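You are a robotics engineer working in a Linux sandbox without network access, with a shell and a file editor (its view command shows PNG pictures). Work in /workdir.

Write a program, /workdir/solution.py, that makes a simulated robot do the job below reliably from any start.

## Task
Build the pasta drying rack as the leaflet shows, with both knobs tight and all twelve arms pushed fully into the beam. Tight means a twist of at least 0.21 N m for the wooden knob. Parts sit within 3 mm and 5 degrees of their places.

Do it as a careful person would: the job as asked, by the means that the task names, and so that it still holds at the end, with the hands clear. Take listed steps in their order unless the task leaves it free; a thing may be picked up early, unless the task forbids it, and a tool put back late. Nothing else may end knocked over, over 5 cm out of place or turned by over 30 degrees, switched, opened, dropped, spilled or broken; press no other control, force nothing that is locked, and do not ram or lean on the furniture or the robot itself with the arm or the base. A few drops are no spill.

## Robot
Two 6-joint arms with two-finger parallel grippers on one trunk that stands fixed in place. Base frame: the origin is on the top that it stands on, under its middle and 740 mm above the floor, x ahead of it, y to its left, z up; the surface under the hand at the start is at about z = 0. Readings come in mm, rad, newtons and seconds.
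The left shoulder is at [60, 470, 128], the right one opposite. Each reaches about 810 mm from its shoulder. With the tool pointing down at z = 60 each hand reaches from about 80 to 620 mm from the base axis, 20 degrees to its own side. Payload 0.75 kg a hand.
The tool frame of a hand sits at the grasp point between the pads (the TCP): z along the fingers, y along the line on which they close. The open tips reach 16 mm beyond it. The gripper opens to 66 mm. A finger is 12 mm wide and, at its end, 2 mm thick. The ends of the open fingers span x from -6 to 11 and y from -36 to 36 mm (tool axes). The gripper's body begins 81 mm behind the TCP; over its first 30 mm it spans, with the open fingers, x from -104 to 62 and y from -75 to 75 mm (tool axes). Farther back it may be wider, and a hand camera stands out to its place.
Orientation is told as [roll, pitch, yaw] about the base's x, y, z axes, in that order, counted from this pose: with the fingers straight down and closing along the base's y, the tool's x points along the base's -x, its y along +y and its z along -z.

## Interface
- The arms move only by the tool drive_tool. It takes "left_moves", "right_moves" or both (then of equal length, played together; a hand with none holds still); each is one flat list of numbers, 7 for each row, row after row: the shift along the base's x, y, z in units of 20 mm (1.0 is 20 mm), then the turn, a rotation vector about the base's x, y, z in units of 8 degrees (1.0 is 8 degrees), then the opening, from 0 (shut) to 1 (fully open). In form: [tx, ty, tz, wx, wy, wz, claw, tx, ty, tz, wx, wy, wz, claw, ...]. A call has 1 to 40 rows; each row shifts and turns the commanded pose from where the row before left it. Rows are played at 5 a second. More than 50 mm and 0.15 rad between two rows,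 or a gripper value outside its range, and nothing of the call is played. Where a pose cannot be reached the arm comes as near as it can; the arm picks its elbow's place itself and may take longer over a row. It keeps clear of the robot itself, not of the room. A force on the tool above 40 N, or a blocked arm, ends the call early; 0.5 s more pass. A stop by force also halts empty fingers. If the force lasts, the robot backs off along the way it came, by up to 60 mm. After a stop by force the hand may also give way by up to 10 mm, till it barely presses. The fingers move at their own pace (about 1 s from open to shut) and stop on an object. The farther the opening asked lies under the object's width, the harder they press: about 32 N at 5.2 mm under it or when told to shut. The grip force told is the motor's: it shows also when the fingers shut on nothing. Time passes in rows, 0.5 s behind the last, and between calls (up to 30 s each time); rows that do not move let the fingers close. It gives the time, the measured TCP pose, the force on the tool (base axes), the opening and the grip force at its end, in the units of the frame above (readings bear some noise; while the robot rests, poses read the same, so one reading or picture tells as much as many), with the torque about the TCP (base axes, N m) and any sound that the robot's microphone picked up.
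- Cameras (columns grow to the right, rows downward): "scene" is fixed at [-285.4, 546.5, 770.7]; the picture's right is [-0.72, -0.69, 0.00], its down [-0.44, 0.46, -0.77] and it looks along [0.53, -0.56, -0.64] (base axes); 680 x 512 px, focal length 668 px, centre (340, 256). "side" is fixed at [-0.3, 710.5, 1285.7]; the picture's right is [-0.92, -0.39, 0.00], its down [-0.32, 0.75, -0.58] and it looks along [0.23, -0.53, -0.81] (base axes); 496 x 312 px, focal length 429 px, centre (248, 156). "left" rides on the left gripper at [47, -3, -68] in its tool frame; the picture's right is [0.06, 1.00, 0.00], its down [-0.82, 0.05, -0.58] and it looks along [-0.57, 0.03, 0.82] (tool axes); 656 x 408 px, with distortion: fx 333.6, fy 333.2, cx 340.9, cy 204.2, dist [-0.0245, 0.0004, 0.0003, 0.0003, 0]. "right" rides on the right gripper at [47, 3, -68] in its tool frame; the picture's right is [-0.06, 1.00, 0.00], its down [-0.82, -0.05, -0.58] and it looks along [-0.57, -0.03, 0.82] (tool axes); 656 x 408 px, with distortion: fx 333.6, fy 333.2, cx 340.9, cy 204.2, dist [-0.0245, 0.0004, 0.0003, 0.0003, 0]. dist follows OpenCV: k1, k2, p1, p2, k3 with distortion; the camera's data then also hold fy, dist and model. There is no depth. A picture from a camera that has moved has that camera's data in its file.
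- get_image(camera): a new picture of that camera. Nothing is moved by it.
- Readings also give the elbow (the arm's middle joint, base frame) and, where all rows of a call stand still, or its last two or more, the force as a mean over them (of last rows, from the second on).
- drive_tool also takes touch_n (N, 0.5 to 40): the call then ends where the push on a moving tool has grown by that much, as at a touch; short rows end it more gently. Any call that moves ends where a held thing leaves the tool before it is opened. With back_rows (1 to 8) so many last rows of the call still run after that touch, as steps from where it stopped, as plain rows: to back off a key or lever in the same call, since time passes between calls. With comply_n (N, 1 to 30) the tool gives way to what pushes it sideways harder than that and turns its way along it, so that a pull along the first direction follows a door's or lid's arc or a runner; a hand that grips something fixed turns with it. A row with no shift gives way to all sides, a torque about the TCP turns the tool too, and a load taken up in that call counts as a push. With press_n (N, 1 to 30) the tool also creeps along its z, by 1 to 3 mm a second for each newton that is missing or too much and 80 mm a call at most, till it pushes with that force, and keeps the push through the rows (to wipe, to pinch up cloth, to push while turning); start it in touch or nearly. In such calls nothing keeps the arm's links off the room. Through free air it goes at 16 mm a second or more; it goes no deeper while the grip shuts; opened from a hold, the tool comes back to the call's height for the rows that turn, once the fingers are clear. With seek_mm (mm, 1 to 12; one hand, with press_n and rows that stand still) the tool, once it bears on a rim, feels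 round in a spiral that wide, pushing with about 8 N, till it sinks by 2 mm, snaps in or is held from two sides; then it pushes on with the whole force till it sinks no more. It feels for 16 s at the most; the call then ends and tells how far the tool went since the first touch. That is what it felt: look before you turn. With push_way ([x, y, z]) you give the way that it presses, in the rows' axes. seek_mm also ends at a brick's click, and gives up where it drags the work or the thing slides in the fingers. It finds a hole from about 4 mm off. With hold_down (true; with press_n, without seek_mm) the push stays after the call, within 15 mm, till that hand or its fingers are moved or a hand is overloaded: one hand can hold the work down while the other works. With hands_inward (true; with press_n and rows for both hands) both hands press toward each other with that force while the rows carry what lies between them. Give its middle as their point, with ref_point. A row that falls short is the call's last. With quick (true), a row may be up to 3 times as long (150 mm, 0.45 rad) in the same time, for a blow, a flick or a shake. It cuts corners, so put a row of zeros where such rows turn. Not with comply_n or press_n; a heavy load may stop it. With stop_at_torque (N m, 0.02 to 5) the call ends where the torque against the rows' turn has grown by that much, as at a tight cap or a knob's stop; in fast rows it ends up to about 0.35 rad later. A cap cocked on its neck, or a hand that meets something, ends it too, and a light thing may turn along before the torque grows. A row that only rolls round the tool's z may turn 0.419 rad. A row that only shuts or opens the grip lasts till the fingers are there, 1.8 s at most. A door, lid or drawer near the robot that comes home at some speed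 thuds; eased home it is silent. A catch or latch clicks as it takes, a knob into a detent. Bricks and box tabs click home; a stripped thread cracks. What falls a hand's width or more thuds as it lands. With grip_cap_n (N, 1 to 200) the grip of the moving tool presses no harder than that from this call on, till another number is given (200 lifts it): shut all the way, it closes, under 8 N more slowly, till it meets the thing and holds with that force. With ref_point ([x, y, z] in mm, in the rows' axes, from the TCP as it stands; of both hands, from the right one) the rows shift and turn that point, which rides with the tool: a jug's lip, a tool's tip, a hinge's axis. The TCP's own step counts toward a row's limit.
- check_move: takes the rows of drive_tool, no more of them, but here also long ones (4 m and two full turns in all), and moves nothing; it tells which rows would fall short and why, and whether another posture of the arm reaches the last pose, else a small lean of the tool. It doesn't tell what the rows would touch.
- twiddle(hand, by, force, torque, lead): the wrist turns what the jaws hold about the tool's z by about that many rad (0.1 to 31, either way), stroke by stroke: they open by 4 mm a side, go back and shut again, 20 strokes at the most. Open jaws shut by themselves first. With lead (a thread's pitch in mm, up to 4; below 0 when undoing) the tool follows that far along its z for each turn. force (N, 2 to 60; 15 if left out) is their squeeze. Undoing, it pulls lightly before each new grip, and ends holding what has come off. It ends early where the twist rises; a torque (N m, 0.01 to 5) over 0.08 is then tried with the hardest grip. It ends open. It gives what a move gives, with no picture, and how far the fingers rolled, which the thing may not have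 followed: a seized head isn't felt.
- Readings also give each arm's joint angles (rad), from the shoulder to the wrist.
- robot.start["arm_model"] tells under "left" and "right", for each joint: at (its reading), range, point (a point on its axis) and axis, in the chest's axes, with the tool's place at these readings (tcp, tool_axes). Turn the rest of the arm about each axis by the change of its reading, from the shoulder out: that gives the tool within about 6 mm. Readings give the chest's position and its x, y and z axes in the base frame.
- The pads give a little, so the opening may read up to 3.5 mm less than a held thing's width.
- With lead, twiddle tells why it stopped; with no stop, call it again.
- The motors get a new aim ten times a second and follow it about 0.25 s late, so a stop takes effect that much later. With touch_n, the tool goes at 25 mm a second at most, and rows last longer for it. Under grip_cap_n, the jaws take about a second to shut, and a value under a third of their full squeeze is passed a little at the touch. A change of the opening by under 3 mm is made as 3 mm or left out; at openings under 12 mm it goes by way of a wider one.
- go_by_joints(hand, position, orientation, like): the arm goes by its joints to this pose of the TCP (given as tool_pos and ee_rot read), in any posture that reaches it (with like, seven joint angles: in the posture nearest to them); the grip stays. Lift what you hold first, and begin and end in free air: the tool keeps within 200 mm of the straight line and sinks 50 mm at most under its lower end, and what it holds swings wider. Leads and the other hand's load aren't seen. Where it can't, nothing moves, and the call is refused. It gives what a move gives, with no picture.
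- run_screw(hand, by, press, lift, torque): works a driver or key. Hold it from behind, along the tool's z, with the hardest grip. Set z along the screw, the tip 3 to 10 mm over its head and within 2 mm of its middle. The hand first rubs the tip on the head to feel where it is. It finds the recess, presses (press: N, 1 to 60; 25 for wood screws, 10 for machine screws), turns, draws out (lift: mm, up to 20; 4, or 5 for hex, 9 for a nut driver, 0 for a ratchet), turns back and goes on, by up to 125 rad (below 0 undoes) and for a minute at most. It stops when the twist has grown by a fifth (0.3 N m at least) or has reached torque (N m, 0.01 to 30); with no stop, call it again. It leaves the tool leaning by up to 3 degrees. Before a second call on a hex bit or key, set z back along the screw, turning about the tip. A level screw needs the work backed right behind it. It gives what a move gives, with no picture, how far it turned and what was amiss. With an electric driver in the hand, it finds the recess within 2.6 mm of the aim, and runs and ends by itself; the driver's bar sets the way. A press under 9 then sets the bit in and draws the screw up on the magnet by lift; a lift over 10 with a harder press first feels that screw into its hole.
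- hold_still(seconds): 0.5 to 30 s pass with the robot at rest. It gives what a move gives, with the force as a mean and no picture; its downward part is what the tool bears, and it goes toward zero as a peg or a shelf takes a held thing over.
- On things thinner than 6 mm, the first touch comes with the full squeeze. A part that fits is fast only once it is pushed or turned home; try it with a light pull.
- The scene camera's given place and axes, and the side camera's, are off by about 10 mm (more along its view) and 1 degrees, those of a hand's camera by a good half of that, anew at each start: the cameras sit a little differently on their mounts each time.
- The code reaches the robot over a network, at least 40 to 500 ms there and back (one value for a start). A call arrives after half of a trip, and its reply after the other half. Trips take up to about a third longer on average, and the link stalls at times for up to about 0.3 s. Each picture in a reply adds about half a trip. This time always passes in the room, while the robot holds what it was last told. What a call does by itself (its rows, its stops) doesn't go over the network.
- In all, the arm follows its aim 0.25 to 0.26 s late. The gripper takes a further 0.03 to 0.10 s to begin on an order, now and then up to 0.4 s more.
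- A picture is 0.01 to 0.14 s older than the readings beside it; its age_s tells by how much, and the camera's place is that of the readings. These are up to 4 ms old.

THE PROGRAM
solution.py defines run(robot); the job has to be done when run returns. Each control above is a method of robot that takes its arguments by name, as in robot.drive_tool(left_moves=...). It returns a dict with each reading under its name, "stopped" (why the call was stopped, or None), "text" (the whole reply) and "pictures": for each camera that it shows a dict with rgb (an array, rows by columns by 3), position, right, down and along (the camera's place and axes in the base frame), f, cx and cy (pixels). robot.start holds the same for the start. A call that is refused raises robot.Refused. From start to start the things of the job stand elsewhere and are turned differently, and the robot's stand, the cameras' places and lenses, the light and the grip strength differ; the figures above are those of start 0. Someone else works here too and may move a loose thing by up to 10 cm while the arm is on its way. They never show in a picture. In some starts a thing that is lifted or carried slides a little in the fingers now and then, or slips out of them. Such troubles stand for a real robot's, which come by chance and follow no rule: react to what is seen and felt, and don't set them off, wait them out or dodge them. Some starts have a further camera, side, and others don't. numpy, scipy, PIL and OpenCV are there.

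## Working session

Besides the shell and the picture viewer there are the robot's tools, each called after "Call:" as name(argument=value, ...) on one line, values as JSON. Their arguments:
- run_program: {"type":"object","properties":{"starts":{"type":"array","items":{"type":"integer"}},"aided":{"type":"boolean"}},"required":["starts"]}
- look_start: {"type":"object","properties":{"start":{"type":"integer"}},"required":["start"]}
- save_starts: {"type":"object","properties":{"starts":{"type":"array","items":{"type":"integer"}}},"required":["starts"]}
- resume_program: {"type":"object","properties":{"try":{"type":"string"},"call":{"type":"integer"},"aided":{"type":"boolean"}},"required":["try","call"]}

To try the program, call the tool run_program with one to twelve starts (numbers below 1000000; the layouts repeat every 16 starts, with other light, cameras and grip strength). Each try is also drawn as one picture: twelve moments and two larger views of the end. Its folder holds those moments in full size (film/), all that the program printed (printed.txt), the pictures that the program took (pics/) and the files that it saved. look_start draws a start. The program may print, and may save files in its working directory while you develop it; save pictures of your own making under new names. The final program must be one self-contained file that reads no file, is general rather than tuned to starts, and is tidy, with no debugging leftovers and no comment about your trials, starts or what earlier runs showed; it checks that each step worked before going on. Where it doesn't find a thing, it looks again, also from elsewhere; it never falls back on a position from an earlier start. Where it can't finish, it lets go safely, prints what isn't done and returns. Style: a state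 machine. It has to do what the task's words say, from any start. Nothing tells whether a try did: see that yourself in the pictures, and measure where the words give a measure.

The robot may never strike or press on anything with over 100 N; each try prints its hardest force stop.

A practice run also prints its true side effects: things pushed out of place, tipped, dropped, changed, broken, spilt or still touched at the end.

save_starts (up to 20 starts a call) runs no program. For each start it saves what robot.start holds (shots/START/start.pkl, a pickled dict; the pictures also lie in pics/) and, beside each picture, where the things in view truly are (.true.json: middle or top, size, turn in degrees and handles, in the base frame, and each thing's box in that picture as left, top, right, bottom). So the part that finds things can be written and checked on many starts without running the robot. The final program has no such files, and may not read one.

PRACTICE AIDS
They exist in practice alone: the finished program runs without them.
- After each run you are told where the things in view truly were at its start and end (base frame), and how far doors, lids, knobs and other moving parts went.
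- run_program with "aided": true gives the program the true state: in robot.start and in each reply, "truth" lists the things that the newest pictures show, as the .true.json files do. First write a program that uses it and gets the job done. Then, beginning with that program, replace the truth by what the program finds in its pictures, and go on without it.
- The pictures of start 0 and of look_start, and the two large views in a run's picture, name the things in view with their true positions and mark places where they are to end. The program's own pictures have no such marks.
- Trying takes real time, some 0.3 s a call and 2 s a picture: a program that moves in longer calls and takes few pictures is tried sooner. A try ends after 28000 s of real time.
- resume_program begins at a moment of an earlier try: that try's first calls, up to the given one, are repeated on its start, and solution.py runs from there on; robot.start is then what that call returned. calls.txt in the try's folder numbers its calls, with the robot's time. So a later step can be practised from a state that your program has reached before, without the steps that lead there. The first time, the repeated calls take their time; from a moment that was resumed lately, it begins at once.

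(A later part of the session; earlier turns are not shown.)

```bash
cd /workdir; cat src/j_plan.py src/l_job.py
```

```text
from i_motion import *  # dev


# ---------------------------------------------------------------- choosing grasps and places

WIDTHS = {'foot': 30, 'post': 30, 'beam': 40, 'knob': 28, 'arm': 10}
SYMMETRIES = {'foot': [pose(rz(k * np.pi)) for k in range(2)],
              'post': [pose(rx(k * np.pi / 2)) for k in range(4)],
              'beam': [pose(rz(k * np.pi) @ rx(j * np.pi)) for k in range(2) for j in range(2)],
              'knob': [pose(rz(k * np.pi / 4)) for k in range(8)],
              'arm': [pose(rz(k * np.pi) @ rx(j * np.pi / 12)) for k in range(2) for j in range(24)]}
WORK_PLACE = pose(rz(6 * DEG), (235, -85, 15))   # with its base here, both hands reach all of the rack
BEAM_Z = 228.0
STANDOFF = 70.0   # mm from which a hand looks at what it is about to take


class Seat:
    """A part's place in the rack: pose T in the axes of its holder, entered along `way` for `depth` mm."""

    def __init__(self, name, kind, holder, T, way, depth):
        self.name, self.kind, self.holder, self.T, self.way, self.depth = name, kind, holder, T, way, depth
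        self.part, self.troubles = None, []


def seats():
    """The rack's seats in the order of the leaflet."""
    out = [Seat('foot', 'foot', 'base', pose(rz(np.pi / 2), (x, 0, 0)), -EZ, 15) for x in (SLOT_X, -SLOT_X)]
    out += [Seat('post', 'post', 'base', pose(ry(-np.pi / 2), (x, 0, 115)), -EZ, TENON) for x in (POST_X, -POST_X)]
    out += [Seat('beam', 'beam', 'base', shift(z=BEAM_Z), -EZ, STUD)]
    out += [Seat('knob', 'knob', 'beam', shift(x, 0, 24), -EZ, STUD - 26) for x in (POST_X, -POST_X)]
    out += [Seat('arm', 'arm', 'beam', pose(rz(side * np.pi / 2), (x, side * 77, 0)), -side * EY, 18)
            for side in (1, -1) for x in ARM_XS]
    return out


class Plan:
    """Which hand takes which part, with its tool where in the part's axes, and where the part is to go."""

    def __init__(self, hand, part, grasp, goal, cost):
        self.hand, self.part, self.grasp, self.goal, self.cost = hand, part, grasp, goal, cost


# The arms are far less exact than the fits are tight. So a part is tilted till one corner or edge of it dips into
# the seat with room to spare, led sideways against the seat's wall, and only then set straight.
# For each kind: the middle of the face that enters, the corner that leads, the ways round that this can be done, and
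# the steps: where that corner is (mm, z out of the seat), how the part is tilted (degrees), how it is pushed (N).
ENTRIES = {
    'foot': ((0, 0, 0), (15, 35, 0), (0, 180), [
        ((-4, 5, 17), (-5, 12, 0), (0, 0, 0)),
        ((-4, 5, 6), (-5, 12, 0), (0, 0, 0)),
        ((-4, -1.5, 6), (-5, 12, 0), (0, 0, 0)),
        ((-4, -1.5, -2.5), (0, 12, 0), (0, 0, 0)),
        ((2.5, -1, -2.5), (0, 12, 0), (0.2, 0, 0)),
        ((3, -1, -2.5), (-1, 0, 0), (0.2, 0, -0.5)),
        ((1.5, 0, -3), (0, 0, 2), (0, 0, -1)),
        ((1, 0, -3), (0, 0, -2), (0, 0, -1)),
        ((0.5, 0, -5), (0, 0, 0), (0, 0, -3))]),
    'post': ((-100 - TENON, 0, 0), (10, 10, 0), (0, 90, 180, 270), [
        ((-4, -4, 9), (-12, 12, 0), (0, 0, 0)),
        ((-4, -4, -2.5), (-12, 12, 0), (0, 0, 0)),
        ((2.5, 2.5, -2.5), (-12, 12, 0), (0.15, 0.15, 0)),
        ((3, 3, -3), (0, 0, 0), (0.15, 0.15, -0.5)),
        ((1.5, 1.5, -4), (0, 0, 3), (0, 0, -1)),
        ((1, 1, -4), (0, 0, -3), (0, 0, -1)),
        ((0, 0, -6), (0, 0, 0), (0, 0, -2))]),
    'beam': ((0, 0, -13), (4, 0, 0), (90, 270), [
        ((2.5, 0, 9), (0, 20, 0), (0, 0, 0)),
        ((2.5, 0, -1.5), (0, 20, 0), (0, 0, -1)),
        ((0.5, 2, -1.5), (0, 20, 0), (0, 0, -1)),
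        ((-1.5, -2, -2), (0, 20, 0), (-0.2, 0, -1)),
        ((-3, 0, -2), (0, 20, 0), (-0.3, 0, -1)),
        ((-3, 0, -3), (0, 0, 0), (-0.3, 0, -1)),
        ((0, 0, -6), (0, 0, 0), (0, 0, -2))]),
    'knob': ((0, 0, -11), (4, 0, 0), range(0, 360, 45), [
        ((2.5, 0, 9), (0, 15, 0), (0, 0, 0)),
        ((2.5, 0, -1), (0, 15, 0), (0, 0, -1)),
        ((0.5, 1.5, -1), (0, 15, 0), (0, 0, -1)),
        ((-1.5, -1.5, -1.5), (0, 15, 0), (-0.2, 0, -1)),
        ((-2, 0, -1.5), (0, 15, 0), (-0.2, 0, -1)),
        ((-2, 0, -2), (0, 0, 0), (-0.2, 0, -1)),
        ((0, 0, -4), (0, 0, 0), (0, 0, -2))]),
    'arm': ((-75, 0, 0), (5, 0, 0), (90,), [
        ((-3, 0, 9), (0, 15, 0), (0, 0, 0)),
        ((-3, 0, -3), (0, 15, 0), (0, 0, -1)),
        ((-1, 1.5, -4), (0, 15, 0), (0, 0, -1)),
        ((1, -1.5, -4), (0, 15, 0), (0.2, 0, -1)),
        ((2, 0, -4), (0, 15, 0), (0.2, 0, -1)),
        ((2, 0, -5), (0, 0, 0), (0.2, 0, -1)),
        ((0, 0, -8), (0, 0, 0), (0, 0, -2))])}


class Entry:
    """One way round of leading a held part into its seat."""

    def __init__(self, room, plan, seat, turn):
        self.hand, self.part, self.goal, self.seat, self.depth = plan.hand, plan.part, plan.goal, seat, seat.depth
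        self.holder, self.posts = room.all(seat.holder)[0], room.all('post')
        self.eyes = [self.hand]
        face, corner, _, self.steps = ENTRIES[seat.kind]
        axes = frame(-seat.way, EY if seat.way[2] else -EZ) @ rz(turn * DEG)
        self.home = pose(axes, apply(seat.T, face)) @ shift(*corner)
        self.corner = inv(plan.goal) @ self.home

    @property
    def mouth(self):
        """Where the leading corner enters the seat. The beam has to meet the studs, however the posts lean."""
        T = self.holder.world
        if self.part.kind == 'beam':
            near, far = sorted((apply(post.T, (100 + STUD, 0, 0)) for post in self.posts), key=lambda tip: tip[0])
            T = T @ pose(rz((far - near)[1] / (2 * POST_X)), (far + near) * [0.5, 0.5, 0])
        return T @ self.home @ shift(z=self.depth)

    @property
    def point(self):
        """The leading corner in the tool's axes."""
        return (self.part.T @ self.corner)[:3, 3]

    @property
    def hover(self):
        """The tool's pose before the entry. An arm is held high, or the fingers would hide the beam."""
        return self.tool((-25, 0, 20) if self.part.kind == 'arm' else (0, 0, 30), self.steps[0][1])

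    def tool(self, place, tilt=(0, 0, 0)):
        return self.mouth @ pose(rmat(np.multiply(tilt, DEG)), place) @ inv(self.part.T @ self.corner)

    def push(self, force):
        return self.mouth[:3, :3] @ force

    def offset(self):
        """Where the leading corner is, from the mouth of the seat."""
        return between(self.mouth, self.part.world @ self.corner)


def grasp_at(point, axis, closing, lean, pad):
    """The tool pose that has the spot `pad` mm along its fingers at the point, and leans along the axis."""
    down = np.cross(axis, closing)
    down = -down * np.sign(down[2])
    return pose(frame(np.cos(lean * DEG) * down + np.sin(lean * DEG) * axis, closing), point) @ shift(-3, 0, -pad)


def grasps(kind, T):
    """The ways to take a part that lies at T: tool poses in the part's axes, and what speaks against each."""
    axis, centre, out = T[:3, 0], T[:3, 3], []
    if kind == 'knob':
        for turn in np.arange(12) * np.pi / 6:
            axis, closing = rz(turn)[:, :2].T
            out += [(grasp_at(centre + EZ, axis, closing, lean, 10) @ shift(3), abs(lean) / 30) for lean in (0, -25, 25, -45, 45)]
    elif kind == 'arm':
        for tip in (axis, -axis):
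            closing = unit(np.cross(EZ, tip))
            out += [(grasp_at(centre + 20 * tip, tip, closing, lean, 9), abs(lean - 35) / 30) for lean in (20, 28, 35)]
    else:
        closing = min(T[:3, 1], T[:3, 2], key=lambda v: abs(v[2]))
        point, pad = {'foot': (centre + 9 * EZ, 12), 'post': (centre, 8), 'beam': (centre, 9)}[kind]
        out += [(grasp_at(point, axis, side * closing, lean, pad), (lean / 40) ** 2)
                for side in (1, -1) for lean in range(-50, 51, 10)]
    return inv(T) @ np.array([tool for tool, _ in out]), np.array([cost for _, cost in out])


class Planner:
    """Weighs what the hands can reach. An arm that is idle is taken to make way."""

    def __init__(self, room):
        self.room = room

    def rack_is_handy(self):
        trip = between(self.room.base.world, WORK_PLACE)
        return norm(trip[:2]) < 20 and abs(trip[5]) < 7 * DEG

    def holder(self, seat):
        """The pose that a seat's holder has, or will have when the seat's turn comes."""
        part = self.room.all(seat.holder)[0]
        if seat.holder == 'beam' and part.seat is None:
            return WORK_PLACE @ shift(z=BEAM_Z)
        return WORK_PLACE if seat.kind == 'beam' and not self.rack_is_handy() else part.world

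    def strain(self, hand, tools, aways, solids, gap):
        """The cost of working at each tool pose and of coming from the pose beside it; infinite where that can't be."""
        q, away = hand.posture(tools), hand.posture(aways)
        free = np.minimum(leeway(q), leeway(away))
        cost = np.where((free > 0) & (np.abs(q - away).max(1) < 0.9), 0.04 / (np.abs(free) + 0.05), np.inf)
        able = np.isfinite(cost)
        if able.any():
            centres, radii = hand.balls(q[able], gap)
            room = np.minimum(solids.distance(centres, radii), solids.distance(*hand.balls(away[able], gap)) - 4)
            room[(centres[..., 2] - radii).min(1) < 0] = -1
            cost[able] += np.where(room > 0, 6 / (np.abs(room) + 3), np.inf)
        return cost

    def taking(self, hand, part, T, choices):
        """The cost of each grasp of a part at T."""
        solids = self.room.obstacles([part], table=False)
        return self.strain(hand, T @ choices, T @ choices @ shift(z=-STANDOFF), solids, WIDTHS[part.kind] + 18)

    def fitting(self, hand, part, seat, choices):
        """For each grasp, the cost of bringing the part to the seat, and which way round it then sits."""
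        holder, turns = self.holder(seat), np.array(SYMMETRIES[part.kind])
        tools = ((holder @ seat.T @ turns)[None] @ choices[:, None]).reshape(-1, 4, 4)
        aways = shift(*(holder[:3, :3] @ seat.way * -(seat.depth + (8 if part.kind == 'knob' else 30)))) @ tools
        down = -tools[:, 2, 2]
        if part.kind == 'post':
            cost = np.where(down > -0.05, 3 * np.abs(down - 0.45) + 0.8 * (tools[:, 2, 0] < 0), np.inf)
        elif part.kind == 'knob':
            cost = np.where(down > 0.995, 0.0, np.inf)
        elif part.kind == 'arm':
            forward = tools[:, :3, 2] @ (holder[:3, :3] @ seat.way)
            cost = np.where((forward > 0) & (down > 0.45), 2 * tools[:, 2, 1] ** 2, np.inf)
        else:
            cost = np.where(down > 0.5, 0.0, np.inf)
        able = np.isfinite(cost)
        if able.any():
            solids = self.room.obstacles([part, self.room.all(seat.holder)[0]], table=False)
            cost[able] += self.strain(hand, tools[able], aways[able], solids, WIDTHS[part.kind] + 8)
        cost = cost.reshape(len(choices), -1)
        return cost.min(1), seat.T @ turns[cost.argmin(1)]

    def direct(self, part, T, seat):
        """The best plan that takes a part from T to its seat with one hand, if there is any."""
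        choices, own = grasps(part.kind, T)
        best = Plan(None, part, None, None, np.inf)
        for hand in self.room.hands:
            cost = own + self.taking(hand, part, T, choices)
            able = np.nonzero(np.isfinite(cost))[0]
            if len(able):
                more, goals = self.fitting(hand, part, seat, choices[able])
                k = np.argmin(cost[able] + more)
                if cost[able[k]] + more[k] < best.cost:
                    best = Plan(hand, part, choices[able[k]], goals[k], cost[able[k]] + more[k])
        return best

    def entries(self, plan, seat):
        """The ways round in which the hand can lead its load into the seat, the easiest first."""
        holder = self.room.all(seat.holder)[0]
        solids, ranked = self.room.obstacles([plan.part, holder], table=False), []
        for turn in ENTRIES[seat.kind][2]:
            entry = Entry(self.room, plan, seat, turn)
            tools = np.array([entry.tool(*entry.steps[0][:2]), entry.tool((0, 0, 3))])
            ranked.append((self.strain(plan.hand, tools, np.array([entry.hover] * 2), solids, plan.hand.gap).sum(), turn, entry))
        return [entry for cost, _, entry in sorted(ranked) if np.isfinite(cost)]

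    def dragging(self, goal):
        """The best plan that slides the rack, held low by a post, to a pose of its base."""
        base, plans = self.room.base, []
        for post in self.room.all('post'):
            choices = np.array([inv(post.T) @ shift(post.T[0, 3], 0, 48) @ pose(frame(rz(turn) @ ry(slope * DEG)[:, 0], -rz(turn)[:, 1]))
                                @ shift(-3, 0, -4) for turn in np.arange(4) * np.pi / 2 for slope in (15, 25, 35)])
            solids = self.room.obstacles([post], table=False)
            for hand in self.room.hands:
                tools = [T @ post.T @ choices for T in (base.world, goal)]
                cost = (self.strain(hand, tools[0], tools[0] @ shift(z=-STANDOFF), solids, 48)
                        + self.strain(hand, tools[1], tools[1] @ shift(z=-STANDOFF), self.room.fixtures(), OPEN)
                        + travel(*map(hand.posture, tools)) / 200)
                plans.append(Plan(hand, post, choices[cost.argmin()], goal, cost.min()))
        return min(plans, key=lambda plan: plan.cost)

    def spots(self, part, keep_free):
        """Poses at which a part could be laid down, the roomiest and handiest first."""
        T, solids = part.world, self.room.obstacles([part], table=False)
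        for shape, where in keep_free:
            solids.part(shape, where)
        grid = np.mgrid[60:500:20, -440:240:20, 0:360:360 if part.kind == 'knob' else 30].reshape(3, -1).T
        spots = np.array([pose(rz(turn * DEG) @ T[:3, :3], (x, y, T[2, 3])) for x, y, turn in grid])
        balls = part.shape.balls()
        centres = balls[:, :3] @ np.swapaxes(spots[:, :3, :3], 1, 2) + spots[:, None, :3, 3]
        room = np.minimum(solids.distance(centres, balls[:, 3]), centres[..., 0].min(1) - 10)
        cost = 30 / np.maximum(room, 1) + norm(grid[:, :2] - (220, -60), axis=1) / 300
        order = np.argsort(cost)
        return spots[order][room[order] > 14]

    def aside(self, part, seat, keep_free):
        """The best plan that lays a part down out of the way, from where it can be brought to the seat."""
        choices, own = grasps(part.kind, part.world)
        spots, plans = self.spots(part, keep_free), [Plan(None, part, None, None, np.inf)]
        for hand in self.room.hands:
            cost = own + self.taking(hand, part, part.world, choices)
            able = np.argsort(cost)[:min(8, np.isfinite(cost).sum())]
            reached = spots[(leeway(hand.posture(spots[:, None] @ choices[able])) > 0.03).any(1)] if len(able) else []
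            for rank in np.unique(np.geomspace(1, len(reached), 40).astype(int)) - 1 if len(reached) else ():
                both = cost[able] + self.taking(hand, part, reached[rank], choices[able])
                if np.isfinite(both.min()):
                    total = both.min() + self.direct(part, reached[rank], seat).cost + 0.05 * np.log(1 + rank)
                    plans.append(Plan(hand, part, choices[able[both.argmin()]], reached[rank], total))
        return min(plans, key=lambda plan: plan.cost)
from k_skills import *  # dev


# ---------------------------------------------------------------- the job

BIG = ('base', 'beam', 'post', 'foot')
SPOTS = ((170, -250), (340, -530), (600, -540), (330, 0), (380, 220), (600, 220), (130, 130))   # these cover the table
PATIENCE = 3   # troubles with one part before the job is given up


class Job(Skills):
    """The state machine. Each state is a method that gives the name of the next one."""

    def __init__(self, robot):
        super().__init__(robot)
        self.planner, self.seats = Planner(self.room), seats()
        self.state, self.seat, self.plan, self.entry = 'survey', self.seats[0], None, None

    def run(self):
        while self.state is not None:
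            note('checkpoint', self)  # dev
            note('STATE', self.state, self.seat and self.seat.name)  # dev
            try:
                self.state = getattr(self, self.state)()
            except Trouble as trouble:
                note('TROUBLE', trouble)  # dev
                self.seat.troubles.append(str(trouble))
                self.state = 'recover' if len(self.seat.troubles) < PATIENCE else None

    # -- helpers

    def view(self, hand, point, distance, tumbled=False, **options):
        """Takes in all that shows round a point of the table."""
        if self.face(hand, np.array([*point[:2], 0.0]), distance, **options):
            sight = self.photograph(hand.name)
            sight.follow_fingers(hand)
            sight.follow_all(self.room.parts)
            sight.discover(COUNTS, tumbled)

    def loose(self, kind=None):
        return [part for part in self.room.parts if part.seat is None and part.kind != 'base' and kind in (None, part.kind)]

    def in_the_way(self, keep_free):
        solids = Solids()
        for shape, T in keep_free:
            solids.part(shape, T)
        return [part for part in self.loose() for balls in [part.balls(part.world)]
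                if solids.distance(balls[:, :3], balls[:, 3]) < 10]

    def park(self, part, keep_free):
        self.plan = self.planner.aside(part, next(seat for seat in self.seats if seat.kind == part.kind and not seat.part), keep_free)
        if self.plan.hand is None:
            raise Trouble(f'no hand can take the {part.kind}')
        return 'set_aside'

    # -- states

    def survey(self):
        room, pictures = self.room, self.robot.start['pictures']
        scene = Sight(room, 'scene', pictures['scene'])
        scene.find_leaflet()
        scene.discover(BIG)
        scene.find_walls()
        for hand in room.hands[::-1]:
            Sight(room, hand.name, pictures[hand.name]).follow_fingers(hand)
            hand.opening = 30
            self.view(hand, (330, -80 + 70 * hand.side), 310)
            hand.opening = OPEN
            self.view(hand, (330, -60 + 100 * hand.side), 280, unlike=hand.q)
            for spot in SPOTS:
                if hand.side * spot[1] > 0:
                    self.view(hand, spot, 350)
            self.rest(hand)
        scene.find_walls()
        note('FOUND', [len(room.all(k)) for k in COUNTS], room.back_wall, room.right_wall)  # dev
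        return 'choose'

    def search(self):
        """Looks for a missing part near where it last was, then all over the table, from changing sides."""
        room = self.room
        kind, near = room.lost.pop() if room.lost else (self.seat.kind, (330, -100))
        missing, rng = room.missing(kind), np.random.default_rng(len(self.seat.troubles))
        spots = [near[:2] + rng.normal(0, scatter, 2) for scatter in (0, 0, 60, 60)]
        for turn, spot in enumerate(spots + 2 * sorted(SPOTS, key=lambda spot: norm(np.subtract(spot, near[:2])))):
            if not missing or room.missing(kind) < missing:
                return 'choose'
            hand = room.hands[int(spot[1] < 0)]
            self.rest(room.other(hand))
            hand.opening = OPEN
            self.view(hand, spot, (380, 280)[turn % 2], True, way=rng.normal(-EZ, 0.03 * min(turn, 8)), unlike=hand.q)
        raise Trouble(f'a {kind} is nowhere to be seen')

    def choose(self):
        room = self.room
        self.seat = seat = next((seat for seat in self.seats if seat.part is None), None)
        if seat is None:
            return None
        if room.lost or not self.loose(seat.kind):
            return 'search'
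        rack = [(SHAPES['base'], np.eye(4))] + [(SHAPES['foot'], each.T) for each in self.seats if each.kind == 'foot']
        trip = between(room.base.world, WORK_PLACE)
        track = [(shape, room.base.world @ step(t * trip) @ T) for shape, T in rack for t in np.linspace(0, 1, 5)]
        if seat.kind == 'foot':
            for part in self.in_the_way([(SHAPES['foot'], room.base.world @ seat.T)]):
                return self.park(part, track)
        if seat.kind == 'beam' and not self.planner.rack_is_handy():
            for part in self.in_the_way(track):
                return self.park(part, track)
            return 'shift_rack'
        self.plan = min((self.planner.direct(part, part.world, seat) for part in self.loose(seat.kind)), key=lambda plan: plan.cost)
        if self.plan.hand is None:
            return self.park(self.loose(seat.kind)[0], track)
        return 'fetch'

    def shift_rack(self):
        plan = self.planner.dragging(WORK_PLACE)
        if not np.isfinite(plan.cost):
            raise Trouble('no hand can move the rack')
        self.rest(self.room.other(plan.hand))
        self.drag(plan)
        return 'choose'

    def recover(self):
        return 'choose'

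    def set_aside(self):
        self.rest(self.room.other(self.plan.hand))
        self.take(self.plan)
        self.lay_down(self.plan.hand, self.plan.goal)
        return 'choose'

    def fetch(self):
        self.rest(self.room.other(self.plan.hand))
        self.take(self.plan)
        return 'insert'

    def insert(self):
        entries = self.planner.entries(self.plan, self.seat)
        if not entries:
            raise Trouble(f'the {self.seat.name} cannot be led in with this grasp')
        self.hover(entries[0])
        for attempt in range(6):
            self.entry = entries[attempt // 2 % len(entries)]
            self.entry.eyes = entries[0].eyes
            if self.enter(self.entry):
                return 'fasten'
        raise Trouble(f'the {self.seat.name} does not go in')

    def fasten(self):
        entry, seat = self.entry, self.seat
        if seat.kind == 'knob':
            self.screw(entry)
        elif seat.kind == 'arm':
            self.slide_in(entry)
        elif seat.kind != 'foot':
            short = self.slide_home(entry, 5)
            note('SHORT', short)  # dev
        self.let_go(entry)
        if seat.kind == 'foot':
            self.poke(entry.hand, apply(entry.holder.world @ seat.T, (0, 0, 15)), 15)
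        return 'check'

    def check(self):
        entry, seat = self.entry, self.seat
        self.grip(entry.hand, OPEN)
        if not self.seated(entry):
            return None
        entry.part.seat, seat.part = seat, entry.part
        if seat.kind == 'knob' and all(each.part for each in self.seats if each.kind == 'knob'):
            self.clamp()
        return 'choose'


def run(robot):
    Job(robot).run()
```

```bash
cd /workdir; cat src/k_skills.py; cat dev/m.py dev/e18.py dev/harness.py dev/build.py dev/g.sh
```

```text
from j_plan import *  # dev


# ---------------------------------------------------------------- taking, laying down and fitting parts

PLAY = {'foot': (0.25, 0.2), 'post': (0.2, 0.6), 'beam': ((2, 2, 0.3), 0.6), 'knob': (0.5, 1), 'arm': (0.3, 1.5)}   # mm, degrees
TIGHT = 0.21    # N m
STROKE = 2.7    # rad that the wrist turns to either side
FREE_RUN = 37   # rad that a knob surely turns before it meets the beam


class Skills(Body):
    """What the hands can do with a part."""

    def rest(self, hand):
        """Takes an arm out of the other's way."""
        goal = np.array([0.25 if hand.side > 0 else 0.1, -0.45, 1.75, 0, 1.6, 0])
        if travel(hand.q, goal) > 80:
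            self.go(hand, goal)

    def look(self, hand, doubted=None):
        """Takes in all that the hand's camera shows. A held part may have slid, and the doubted one may have moved.

        Gives for each part whether it is there, or None where the picture can't tell."""
        room, sight = self.room, self.photograph(hand.name)
        loads = [each.load for each in room.hands if each.load is not None]
        root = room.base if doubted is not None and doubted.seat else doubted
        near = [part for part in room.parts if part not in loads + [doubted] and norm(part.place - hand.camera.place) < 330]
        riding = [part for part in near if root is room.base and (part is root or part.parent is not None)]
        found = sight.follow_all([part for part in near if part not in riding])
        if doubted is not None:
            found[doubted] = sight.follow(doubted, (root, flat(root.world, 5, 3)))
        found.update(sight.follow_all(riding))
        for load in loads:
            found[load] = sight.follow(load, (load, turned(spread((5, 0.2, 3), (0.3, 5, 0.3)), load.T[:3, :3])))
        return found

    def confirm(self, hand, part):
        if not self.look(hand, part)[part]:
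            self.room.forget(part)
            raise Trouble(f'the {part.kind} is not where it was')

    def clasp(self, hand, part, grasp):
        """Closes the fingers on a part."""
        width, near = WIDTHS[part.kind], grasp @ shift(z=-30)
        hand.opening = OPEN
        self.go(hand, hand.posture(part.world @ grasp @ shift(z=-STANDOFF)))
        self.confirm(hand, part)
        hand.opening = width + 18
        self.glide(hand, part.world @ near)
        self.settle(hand, part.world @ near, 3.0)
        self.confirm(hand, part)
        self.glide(hand, part.world @ grasp @ shift(z=-2), 0.25)
        self.settle(hand, part.world @ grasp, 1.5)
        self.squeeze(hand, part)

    def squeeze(self, hand, part):
        self.grip(hand, 0)
        if not -5 < hand.gap - WIDTHS[part.kind] < 3:
            raise Trouble(f'the fingers did not close on the {part.kind}')

    def take(self, plan):
        hand, part = plan.hand, plan.part
        self.clasp(hand, part, plan.grasp)
        off = between(plan.grasp, inv(part.world) @ hand.tool.world) * [1, 0, 1, 0, 1, 0]
        T = inv(plan.grasp @ step(off))
        self.belief.reset(part, T, turned(spread((1, 0.3, 1), (0.5, 1, 0.5)), T[:3, :3]), hand.tool)
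        hand.load = part
        self.glide(hand, shift(z=60) @ hand.tool.world)

    def drag(self, plan):
        """Slides the rack over the table by one of its posts, till its base is at the plan's goal."""
        hand, post, base = plan.hand, plan.part, self.room.base
        self.clasp(hand, post, plan.grasp)
        held = inv(base.world) @ hand.tool.world
        for _ in range(30):
            miss = between(base.world, plan.goal) * [1, 1, 0, 0, 0, 1]
            length = np.hypot(norm(miss[:2]), 110 * miss[5])
            note('  drag', six(miss), six(between(base.world @ held, hand.tool.world)))  # dev
            if length < 7:
                break
            hand.course = hand.q
            self.press(hand, base.world @ step(miss * min(1, 20 / length)) @ held, 3 * base.world[:3, :3] @ miss[:3] / length,
                       speed=0.25)
            moved = between(base.world @ shift(*held[:3, 3]), hand.tool.world @ pose(held[:3, :3].T)) * [1, 1, 0, 0, 0, 1]
            base.T = base.T @ shift(*held[:3, 3]) @ step(moved) @ shift(*-held[:3, 3])
            self.belief.loosen(base, flat(base.T, 2, 2))
            self.look(hand, base)
        self.ease(hand)
        self.grip(hand, OPEN)
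        self.glide(hand, hand.tool.world @ shift(z=-STANDOFF))
        self.belief.loosen(base, flat(base.T, 2, 2))
        self.look(hand, base)

    def lay_down(self, hand, spot):
        part = hand.load
        self.go(hand, hand.posture(shift(z=55) @ spot @ inv(part.T)))
        self.look(hand)
        self.glide(hand, shift(z=10) @ spot @ inv(part.T))
        self.settle(hand, shift(z=1) @ spot @ inv(part.T), 2.0, tries=3)
        self.grip(hand, WIDTHS[part.kind] + 18)
        off = between(shift(*spot[:3, 3]), part.world @ pose(spot[:3, :3].T)) * [1, 1, 0, 0, 0, 1]
        T = shift(*spot[:3, 3]) @ step(off) @ pose(spot[:3, :3])
        self.belief.reset(part, T, flat(T, 2, 1.5) + FIT_NOISE)
        hand.load = None
        self.glide(hand, hand.tool.world @ shift(z=-STANDOFF))
        self.look(hand, part)

    def unsettle(self):
        """The rack has been touched: it may have slid a little, and what stands on its base may have swayed."""
        base, (beam,), posts = self.room.base, self.room.all('beam'), self.room.all('post')
        self.belief.loosen(base, flat(base.T, 0.7, 0.3))
        for post in posts:
            if post.parent is base:
                self.belief.loosen(post, about(shift(-100), spread(0.05, 0.5)))
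        if any(post.parent is beam for post in posts):
            self.belief.loosen(beam, about(shift(z=-BEAM_Z), spread((0.4, 0.3, 0.6), (0.9, 0.15, 0.6))))
        elif beam.parent is base:
            self.belief.loosen(beam, spread((1.5, 1.5, 0.1), (0.3, 0.1, 0.8)))

    def clamp(self):
        """With both knobs tight, the posts and the beam sway as one."""
        beam, = self.room.all('beam')
        for post in self.room.all('post'):
            self.belief.reset(post, inv(beam.seat.T) @ post.seat.T, about(shift(100), spread((0.1, 0.4, 0.4), (1.5, 0.2, 0.2))), beam)

    def watch(self, entry):
        """Makes sure that the load is still held and that the rack is where it was."""
        for hand in entry.eyes:
            for part, there in self.look(hand, entry.holder).items():
                if there is False:
                    note('MISSING', part.kind)  # dev
            note('  seen', six(entry.offset()))  # dev

    def bear(self, entry, place, tilt=(0, 0, 0), force=(0, 0, 0), speed=0.12):
        self.press(entry.hand, entry.tool(place, tilt), entry.push(force), entry.point, speed)
        note('  bear', np.round(place, 1), tilt, force, six(entry.offset()))  # dev

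    def hover(self, entry):
        """Brings the held part before its seat, and the other hand to where it sees that from the side."""
        hand, helper = entry.hand, self.room.other(entry.hand)
        self.go(hand, hand.posture(entry.hover))
        if entry.part.kind != 'arm':
            point, postures = entry.mouth[:3, 3], [hand.posture(entry.tool(*each[:2])) for each in entry.steps]
            way = unit((point - helper.stand.place) * [1, 1, 0]) - 0.5 * EZ
            if self.face(helper, point, 160, way=way, beside=postures):
                entry.eyes.append(helper)
        self.watch(entry)

    def enter(self, entry):
        """Leads the held part into the mouth of its seat. Backs out and gives False if it doesn't go in."""
        hand, (place, tilt, _) = entry.hand, entry.steps[0]
        self.glide(hand, entry.tool(place, tilt), 0.3)
        self.watch(entry)
        self.settle(hand, entry.tool(place, tilt), 1.5, entry.point, tries=2)
        for each in entry.steps[1:]:
            self.bear(entry, *each)
            if abs(each[1][1]) < 1 and entry.offset()[2] < -4.5:
                break
        self.unsettle()
        self.watch(entry)
        offset = entry.offset()
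        note('ENTER', entry.part.kind, six(offset))  # dev
        if offset[2] < -1.5 and norm(offset[:2]) < 4 and norm(offset[3:5]) < 4 * DEG:
            return True
        self.bear(entry, (*offset[:2], entry.steps[0][0][2] + 3), speed=0.2)
        self.unsettle()
        self.watch(entry)
        return False

    def slide_home(self, entry, most):
        """Pushes the held part on to the bottom of its seat, harder where it sticks. Gives how far it stays short."""
        force, offset = 1.0, entry.offset()
        while force <= most:
            self.bear(entry, (*offset[:2], max(offset[2] - 4, -entry.depth - 1)), force=(0, 0, -force), speed=0.15)
            before, offset = offset, entry.offset()
            if offset[2] < -entry.depth - 4 or norm(offset[:2]) > 5:
                break
            if before[2] - offset[2] < 1.5:
                force += 4
        return entry.offset()[2] + entry.depth

    def slide_in(self, entry):
        """Slides a held arm on to the bottom of its hole, by short steps, since the rack gives way to a push."""
        depth, before = -entry.offset()[2], -np.inf
        while before + 1 < depth < entry.depth - 0.5:
            self.bear(entry, (0, 0, -min(depth + 5, entry.depth + 1)), force=(0, 0, -2))
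            self.unsettle()
            self.watch(entry)
            depth, before = -entry.offset()[2], depth

    def screw(self, entry):
        """Turns the held knob down its stud, stroke by stroke, till it is tight."""
        hand, knob, beam = entry.hand, entry.part, entry.holder
        self.bear(entry, (*entry.offset()[:2], -4), force=(0, 0, -2))
        free, borne = FREE_RUN, []
        for _ in range(14):
            self.ease(hand, force=-3 * EZ)
            quick = min(free, STROKE - hand.q[5])
            if quick > 0:
                self.roll(hand, quick)
                free -= quick
            borne.append(self.tighten(hand))
            note('TWIST', np.array(borne))  # dev
            if max(borne) > TIGHT * (1.3 if np.sum(np.array(borne) > 0.8 * TIGHT) < 3 else 1.03):
                return
            self.ease(hand, force=-EZ)
            self.grip(hand, WIDTHS['knob'] + 16)
            self.belief.reset(knob, entry.goal @ shift(z=free / 5), spread((0.7, 0.7, 3), 1), beam)
            hand.load = None
            self.roll(hand, -STROKE - hand.q[5])
            self.unsettle()
            self.look(hand, beam)
            self.settle(hand, pose(frame(-EZ, hand.tool.world[:3, 1]), apply(beam.world @ entry.goal, 9 * EZ)), 1.2, tries=3)
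            self.squeeze(hand, knob)
        raise Trouble('the knob does not get tight')

    def tighten(self, hand):
        """Ends a stroke in small steps, till the knob is well tight or the fingers slip. Gives the greatest twist."""
        most, twist, tries = 0.0, 0.0, 14
        while hand.q[5] < STROKE - 0.1 and most < 1.35 * TIGHT and twist > most - 0.12 and tries:
            snug = twist > 0.55 * TIGHT
            self.roll(hand, 0.035 if snug else 0.22, 0.02 if snug else 0.12)
            twist, tries = hand.twist, tries - snug
            most = max(most, twist)
            note('  twist %.2f %.2f' % (hand.twist, hand.torque[2]))  # dev
        return most

    def let_go(self, entry):
        """Leaves the held part to its holder and draws the hand back."""
        hand, part = entry.hand, entry.part
        self.ease(hand)
        self.grip(hand, WIDTHS[part.kind] + 14)
        self.belief.reset(part, entry.goal, FIT_NOISE, entry.holder)
        hand.load = None
        self.glide(hand, hand.tool.world @ shift(z=-24 if part.kind == 'knob' else -40))

    def seated(self, entry):
        """Whether the cameras show the part at the bottom of its seat."""
        part = entry.part
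        self.belief.reset(part, entry.goal, about(entry.corner, spread((1, 1, 4), 1.5)), entry.holder)
        if part.kind == 'arm':
            self.face(entry.hand, part.place, 190)
        self.unsettle()
        seen = [self.look(hand, entry.holder).get(part) for hand in entry.eyes[::-1]]
        off = between(entry.home, part.T @ entry.corner)
        note('CHECK', part.kind, seen, six(off))  # dev
        if False in seen or True not in seen or norm(off[:3]) > 2.5 or norm(off[3:]) > 3 * DEG:
            return False
        self.belief.reset(part, entry.seat.T, about(inv(entry.seat.T) @ entry.home, spread(*PLAY[part.kind])), entry.holder)
        return True

    def poke(self, hand, point, force):
        """Presses down on a point with the tips of the shut fingers."""
        tip = np.array([3.5, 0, 16])
        T = pose(hand.tool.world[:3, :3], point) @ shift(*-tip)
        hand.opening = 8
        self.glide(hand, shift(z=18) @ T, 0.15)
        self.press(hand, T, -force * EZ, tip, 0.15)
        self.press(hand, shift(z=45) @ T, speed=0.3)
def upgrade(job):
    if not hasattr(job.room, 'lost'): job.room.lost = []
    for hand in job.room.hands:
        if not hasattr(hand, 'samples'): hand.samples = np.full(6, 25.)
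    for seat, new in zip(job.seats, seats()):
        for k, v in vars(new).items():
            if k not in ('part', 'troubles') or not hasattr(seat, k): setattr(seat, k, v)
        if seat.kind in ('foot', 'post') and seat.part is not None and norm(seat.part.T[:3, 3] - seat.T[:3, 3]) > (1 if seat.kind == 'foot' else 3):
            job.belief.reset(seat.part, seat.T, spread(*((.25, .2) if seat.kind == 'foot' else ((.2, 1, 1), .6))), job.room.base)
    return job
def main(robot, job):
    (upgrade(job) if job else Job(robot)).run()
def upgrade(job):
    if not hasattr(job.room, 'lost'): job.room.lost = []
    for hand in job.room.hands:
        if not hasattr(hand, 'samples'): hand.samples = np.full(6, 25.)
    for seat, new in zip(job.seats, seats()):
        for k, v in vars(new).items():
            if k not in ('part', 'troubles') or not hasattr(seat, k): setattr(seat, k, v)
        if seat.kind in ('foot', 'post') and seat.part is not None and norm(seat.part.T[:3, 3] - seat.T[:3, 3]) > (1 if seat.kind == 'foot' else 3):
            job.belief.reset(seat.part, seat.T, spread(*((.25, .2) if seat.kind == 'foot' else ((.2, 1, 1), .6))), job.room.base)
    return job
def main(robot, job):
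    upgrade(job).clamp(); job.run()

# ================= dev harness
import pickle, time, sys, io, base64, zlib, traceback, types, os
np.set_printoptions(precision=2, suppress=True, linewidth=200)
class Dev:
    out = None; n = 0; log = []; view = None; im = None; truth = []; save_pics = True
def say(*a):
    if Dev.out is None: Dev.out = open('notes.txt', 'w')
    print(Dev.n, *a, file=Dev.out, flush=True)
def flush_picture():
    if Dev.im is not None and Dev.save_pics:
        cv2.imwrite('v%04d_%s.jpg' % (Dev.at, Dev.view.name), Dev.im[..., ::-1], [cv2.IMWRITE_JPEG_QUALITY, 92])
    Dev.im = None
def paint(v, fit, good=(0, 255, 0)):
    if Dev.view is not v or Dev.im is None:
        flush_picture(); Dev.view = v; Dev.at = Dev.n
        Dev.im = cv2.resize((255 * (v.rgb / 255.) ** .75).astype(np.uint8), None, fx=1.5, fy=1.5, interpolation=cv2.INTER_CUBIC)
    if fit.count:
        for (u, w), h in zip(v.project(apply(fit.T, fit.outline.points)), fit.hit):
            cv2.circle(Dev.im, (int(round((u + .5) * 1.5 - .5)), int(round((w + .5) * 1.5 - .5))), 1, good if h > .3 else (255, 0, 0), -1)
def six(xi): return '[%.1f %.1f %.1f | %.1f %.1f %.1f]' % (*xi[:3], *(np.asarray(xi[3:]) / DEG))
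def note(what, *a):
    if what == 'follow':
        v, part, fit, T, steady, wider = a
        paint(v, fit, (0, 255, 0) if steady else (255, 160, 0))
        say('  follow', v.name, part.kind, part.index.start // 6, 'n%d s%.2f' % (fit.count, fit.support), 'ok' if steady else 'NO', 'WIDER' * bool(wider), six(between(T, fit.T)),
            'chi %.0f' % v.belief.surprise(v.camera, part, fit, v.noise(part.kind, T)) if fit.count else '')
    elif what == 'fingers':
        v, hand, fit, T = a; paint(v, fit, (0, 200, 255))
        say('  fingers', hand.name, 'n%d s%.2f' % (fit.count, fit.support), six(between(T, fit.T)))
    elif what == 'candidate':
        v, kind, fit, rest, image = a; ok = fit.count and v.convincing(kind, fit, image)
        if ok: paint(v, fit, (255, 255, 255))
        if fit.support > .7: say('  candidate', v.name, kind, rest[:3, 3].round(), 's%.2f fill %.2f spill %.2f share %.2f' % (fit.support, v.filled(kind, fit.T, image), v.spill(kind, fit.T, image), v.share(SHAPES[kind], fit.T)[1]), 'FOUND' * bool(ok))
    elif what == 'settle':
        hand, miss, T = a; say('  settle', hand.name, six(np.r_[T[:3, :3] @ miss[:3], T[:3, :3] @ miss[3:]]))
    elif what == 'checkpoint': checkpoint(*a)
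    else: say(what, *a)
class Pick(pickle.Pickler):
    def persistent_id(s, o):
        if isinstance(o, Rec): return 'robot'
        if isinstance(o, (type, types.FunctionType)) and globals().get(o.__name__) is o and o.__module__ == Dev.__module__: return o.__name__
def checkpoint(job, tag=''):
    b = io.BytesIO(); Pick(b, 1).dump(job)
    open('c%04d.pkl' % Dev.n, 'wb').write(zlib.compress(b.getvalue()))
def restore(blob, robot):
    class Un(pickle.Unpickler):
        def persistent_load(s, k): return robot if k == 'robot' else globals()[k]
    return Un(io.BytesIO(zlib.decompress(blob))).load()
class Rec:
    def __init__(s, robot):
        s.robot = robot; s.start = robot.start; s.Refused = robot.Refused; s.add('start', {}, robot.start)
    def add(s, n, kw, r):
        e = {k: v for k, v in r.items() if k != 'pictures'}
        e['pictures'] = {c: dict(p, rgb=None) for c, p in r.get('pictures', {}).items()}
        Dev.log.append((Dev.n, n, kw, e))
        if r.get('truth'): Dev.truth = r['truth']
    def __getattr__(s, n):
        def f(**kw):
            Dev.n += 1
            r = getattr(s.robot, n)(**kw); s.add(n, kw, r)
            if n == 'get_image': say('picture', kw['camera']); return r
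            hs = [h for h in ('left', 'right') if h + '_moves' in kw or kw.get('hand') == h]
            extra = [l for l in r['text'].split('\n') if not l.startswith(('left_', 'right_', 'clock', 'chest', 'truth')) and 'joints allow' not in l]
            say(n, {k: (len(v) // 7 if 'moves' in k else np.round(v, 2).tolist() if isinstance(v, (list, float)) else v) for k, v in kw.items()}, 't%.1f' % r['clock'],
                *['p%s F%s M%s gap%.1f' % (r[h + '_tool_pos'], r[h + '_ft_force'], r[h + '_torque'], r[h + '_finger_gap']) for h in hs], ' / '.join(extra)[:600])
            return r
        return f
def run(robot):
    Dev.n = RESUME_AT
    robot = Rec(robot); t = time.time()
    try:
        main(robot, restore(base64.b85decode(RESUME), robot) if RESUME else None)
    except Exception:
        say(traceback.format_exc()); print(traceback.format_exc()[-700:])
    finally:
        flush_picture(); pickle.dump(Dev.log, open('log.pkl', 'wb'))
        print('calls', Dev.n, 'real %.0f s, cpu %.0f s' % (time.time() - t, time.process_time()))
"""build.py final | build.py MAIN.py [checkpoint]"""
import sys, glob, re, base64
def source(dev):
    text = '\n\n'.join(open(f).read() for f in sorted(glob.glob('/workdir/src/[a-z]_*.py')))
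    lines = [l for l in text.split('\n') if not (l.endswith('# dev') and (not dev or l.startswith('from ')))]
    imports = sorted({l for l in lines if re.match(r'(import|from) ', l)}, key=lambda l: (l.startswith('from'), l))
    body = re.sub(r'\n{4,}', '\n\n\n', '\n'.join(l for l in lines if l not in imports)).strip('\n')
    return open('/workdir/src/head.txt').read() + '\n'.join(imports) + '\n\n\n' + body + '\n'
if __name__ == '__main__':
    if sys.argv[1] == 'final': text = source(False)
    else:
        text = source(True) + open('/workdir/dev/harness.py').read() + open(sys.argv[1]).read()
        if len(sys.argv) > 2:
            text += '\nRESUME_AT = %d\nRESUME = %r\n' % (int(re.findall(r'c(\d+)\.pkl', sys.argv[2])[0]), base64.b85encode(open(sys.argv[2], 'rb').read()))
        else: text += '\nRESUME_AT = 0\nRESUME = None\n'
    compile(text, 'solution.py', 'exec')
    open('/workdir/solution.py', 'w').write(text); print(len(text.split('\n')), 'lines')
#!/bin/bash
# g.sh RUN [from] [to] [pattern]
awk -v a=${2:-0} -v b=${3:-99999} '$1+0>=a && $1+0<=b' /workdir/runs/$1/notes.txt | grep -E "${4:-STATE|FOUND \[|ENTER|SHORT|RELEASED|CHECK|bear|stopped|seen|MISSING|TROUBLE}" | cut -c1-${W:-130}
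```

View /workdir/start0/pics/000_scene.png

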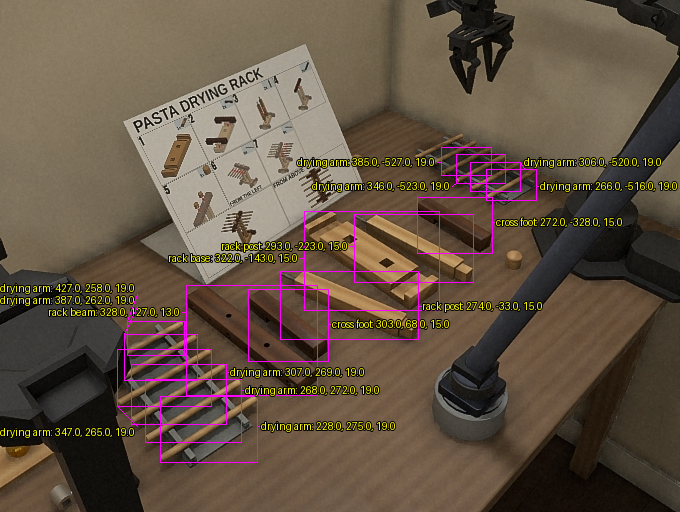

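```bash
cd /workdir; cat dev/t20.py dev/edit.py dev/load.py dev/dry.py; ls runs; df -h /workdir | tail -1
```

```text
"""Replays the pictures of a survey."""
from load import *
import load as L
def stats(v, kind, T):
    inside = v.silhouette(SHAPES[kind], T); core = (cv2.erode(inside, np.ones((3, 3))) > 0) & ~v.hidden
    if not core.any(): return ''
    tones = [np.median(t[core]) for t in v.tone()]
    return 'L %.2f W %.2f Y %.3f' % tuple(tones)
def note(what, *a):
    if what == 'candidate':
        v, kind, fit, rest, image = a; ok = fit.count and v.convincing(kind, fit, image)
        if fit.support > .75 and v.share(SHAPES[kind], fit.T)[1] > .7 and (ok and '-q' not in sys.argv or not ok):
            print(n, v.name, kind, rest[:3, 3].round(), 's%.2f fill %.2f spill %.2f share %.2f' % (fit.support, v.filled(kind, fit.T, image), v.spill(kind, fit.T, image) if v.spill.__code__.co_argcount == 4 else v.spill(kind, fit.T), v.share(SHAPES[kind], fit.T)[1]), stats(v, kind, fit.T), 'FOUND' * bool(ok))
L.note = note
for run in sys.argv[1:]:
    if run[0] == '-': continue
    start = pickle.load(open(f'/workdir/shots/{run.split("start")[1]}/start.pkl', 'rb')); room = Room(start); n = 0
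    scene = Sight(room, 'scene', start['pictures']['scene']); scene.find_leaflet(); scene.discover(BIG); scene.find_walls()
    for hand in room.hands: Sight(room, hand.name, start['pictures'][hand.name]).follow_fingers(hand)
    for n, c, kw, e in pickle.load(open(f'/workdir/runs/{run}/log.pkl', 'rb'))[:22]:
        if c == 'get_image':
            s = sight_at(types.SimpleNamespace(room=room), run, n); s.follow_fingers(room.hands[s.name == 'right']); s.follow_all(room.parts); s.discover(COUNTS)
    print('==', run, [len(room.all(k)) for k in COUNTS])
def sub(f, a, b):
    f = '/workdir/src/' + f + '.py' if '/' not in f else f
    s = open(f).read(); assert s.count(a) == 1, (f, s.count(a), a); open(f, 'w').write(s.replace(a, b))
def span(f, a, b, new):
    f = '/workdir/src/' + f + '.py' if '/' not in f else f
    s = open(f).read(); assert s.count(a) == 1, (f, s.count(a), a); i = s.index(a); j = s.index(b, i + len(a)) if b else len(s)
    open(f, 'w').write(s[:i] + new + s[j:])
"""from load import *; job = load('017_start14', 326): the current sources with a checkpoint."""
import sys, os, re
sys.path.insert(0, '/workdir/dev')
import build
exec(compile(build.source(True) + open('/workdir/dev/harness.py').read(), 'src', 'exec'), globals())
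Dev.out = sys.stdout; Dev.save_pics = False
def load(run, n): return restore(open(f'/workdir/runs/{run}/c{n:04d}.pkl', 'rb').read(), None)
import glob, json
def picture(run, n):
    """The picture of call n, and the last readings before it."""
    log = pickle.load(open(f'/workdir/runs/{run}/log.pkl', 'rb'))
    shots = [(k, kw['camera'], e) for k, c, kw, e in log if c == 'get_image']
    files = sorted(glob.glob(f'/workdir/runs/{run}/pics/*.png'), key=lambda f: int(os.path.basename(f).split('_')[0]))[-len(shots):]
    for (k, cam, e), f in zip(shots, files):
        if k == n:
            assert cam in f, (f, cam)
            return cam, dict(e['pictures'][cam], rgb=cv2.imread(f)[..., ::-1]), [e for j, c, kw, e in log if j <= n and 'left_tool_pos' in e][-1]
def sight_at(job, run, n):
    cam, pic, reading = picture(run, n)
    for hand in job.room.hands: hand.read(reading)
    return Sight(job.room, cam, pic)
"""Runs solution.py against a kinematic stand-in (start pictures only) to catch plain bugs."""
import sys, os, pickle, runpy, numpy as np, kin
from scipy.spatial.transform import Rotation as Rot
class Dry:
    class Refused(Exception): pass
    def __init__(s, st):
        s.start = st; s.was = {}; s.T = {h: kin.read_pose(st, h) for h in kin.SH}; s.gap = {h: st[h + '_finger_gap'] for h in kin.SH}; s.t = 0
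    def reply(s):
        r = dict(s.start, stopped=None, text='', pictures={}, clock=s.t)
        for h, T in s.T.items():
            q = kin.ik(h, T)[0] * kin.SG[h]
            r.update({h + '_tool_pos': T[:3, 3].round(1).tolist(), h + '_ee_rot': Rot.from_matrix(T[:3, :3] @ kin.DOWN).as_euler('xyz'), h + '_joint angles': np.insert(q, 2, 0), h + '_finger_gap': s.gap[h]})
        return r
    def drive_tool(s, **kw):
        for h in kin.SH:
            rows = np.reshape(kw.get(h + '_moves', []), (-1, 7)); assert len(rows) <= 40
            for r in rows:
                assert np.linalg.norm(r[:3]) <= 2.5 and np.linalg.norm(r[3:6]) * np.radians(8) <= (.15 if r[:3].any() else .419), r
                s.T[h] = kin.pose(kin.rmat(r[3:6] * np.radians(8)) @ s.T[h][:3, :3], s.T[h][:3, 3] + 20 * r[:3]); s.gap[h] = 66 * r[6] if r[6] else (s.gap[h] - 19 if s.was.get(h) else s.gap[h]); s.was[h] = r[6]; s.t += .2
        s.t += .6
        return s.reply()
    def get_image(s, camera): return {'pictures': {camera: s.start['pictures'][camera]}}
    def __getattr__(s, n): return lambda **kw: s.reply()
os.makedirs('/workdir/tmp/dry', exist_ok=True); os.chdir('/workdir/tmp/dry'); os.system('rm -f *')
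g = {'__name__': 'sol'}; exec(compile(open('/workdir/solution.py').read(), '/workdir/solution.py', 'exec'), g)
st = pickle.load(open(f'/workdir/shots/{sys.argv[1]}/start.pkl', 'rb'))
if len(sys.argv) > 2:
    st.update({k: v for k, v in [e for n, c, kw, e in pickle.load(open(f'/workdir/runs/{sys.argv[2]}/log.pkl', 'rb')) if n <= g['RESUME_AT'] and 'clock' in e][-1].items() if k != 'pictures'})
g['Sight'].follow = lambda *a, **k: True
g['run'](Dry(st))
002_start0
003_start1
003_start12
003_start3
003_start6
004_start10
005_start14
005_start5
006_start14
006_start5
007_start14
008_start14
009_start14
010_start14
011_start14
012_start14
013_start14
014_start14
015_start0
015_start1
015_start14
015_start5
016_start14
017_start14
018_start14
019_start14
020_start14
021_start14
022_start14
023_start14
024_start14
025_start14
026_start14
027_start14
028_start14
029_start14
030_start14
/dev/vda        252G  2.2G   79G   3% /
```

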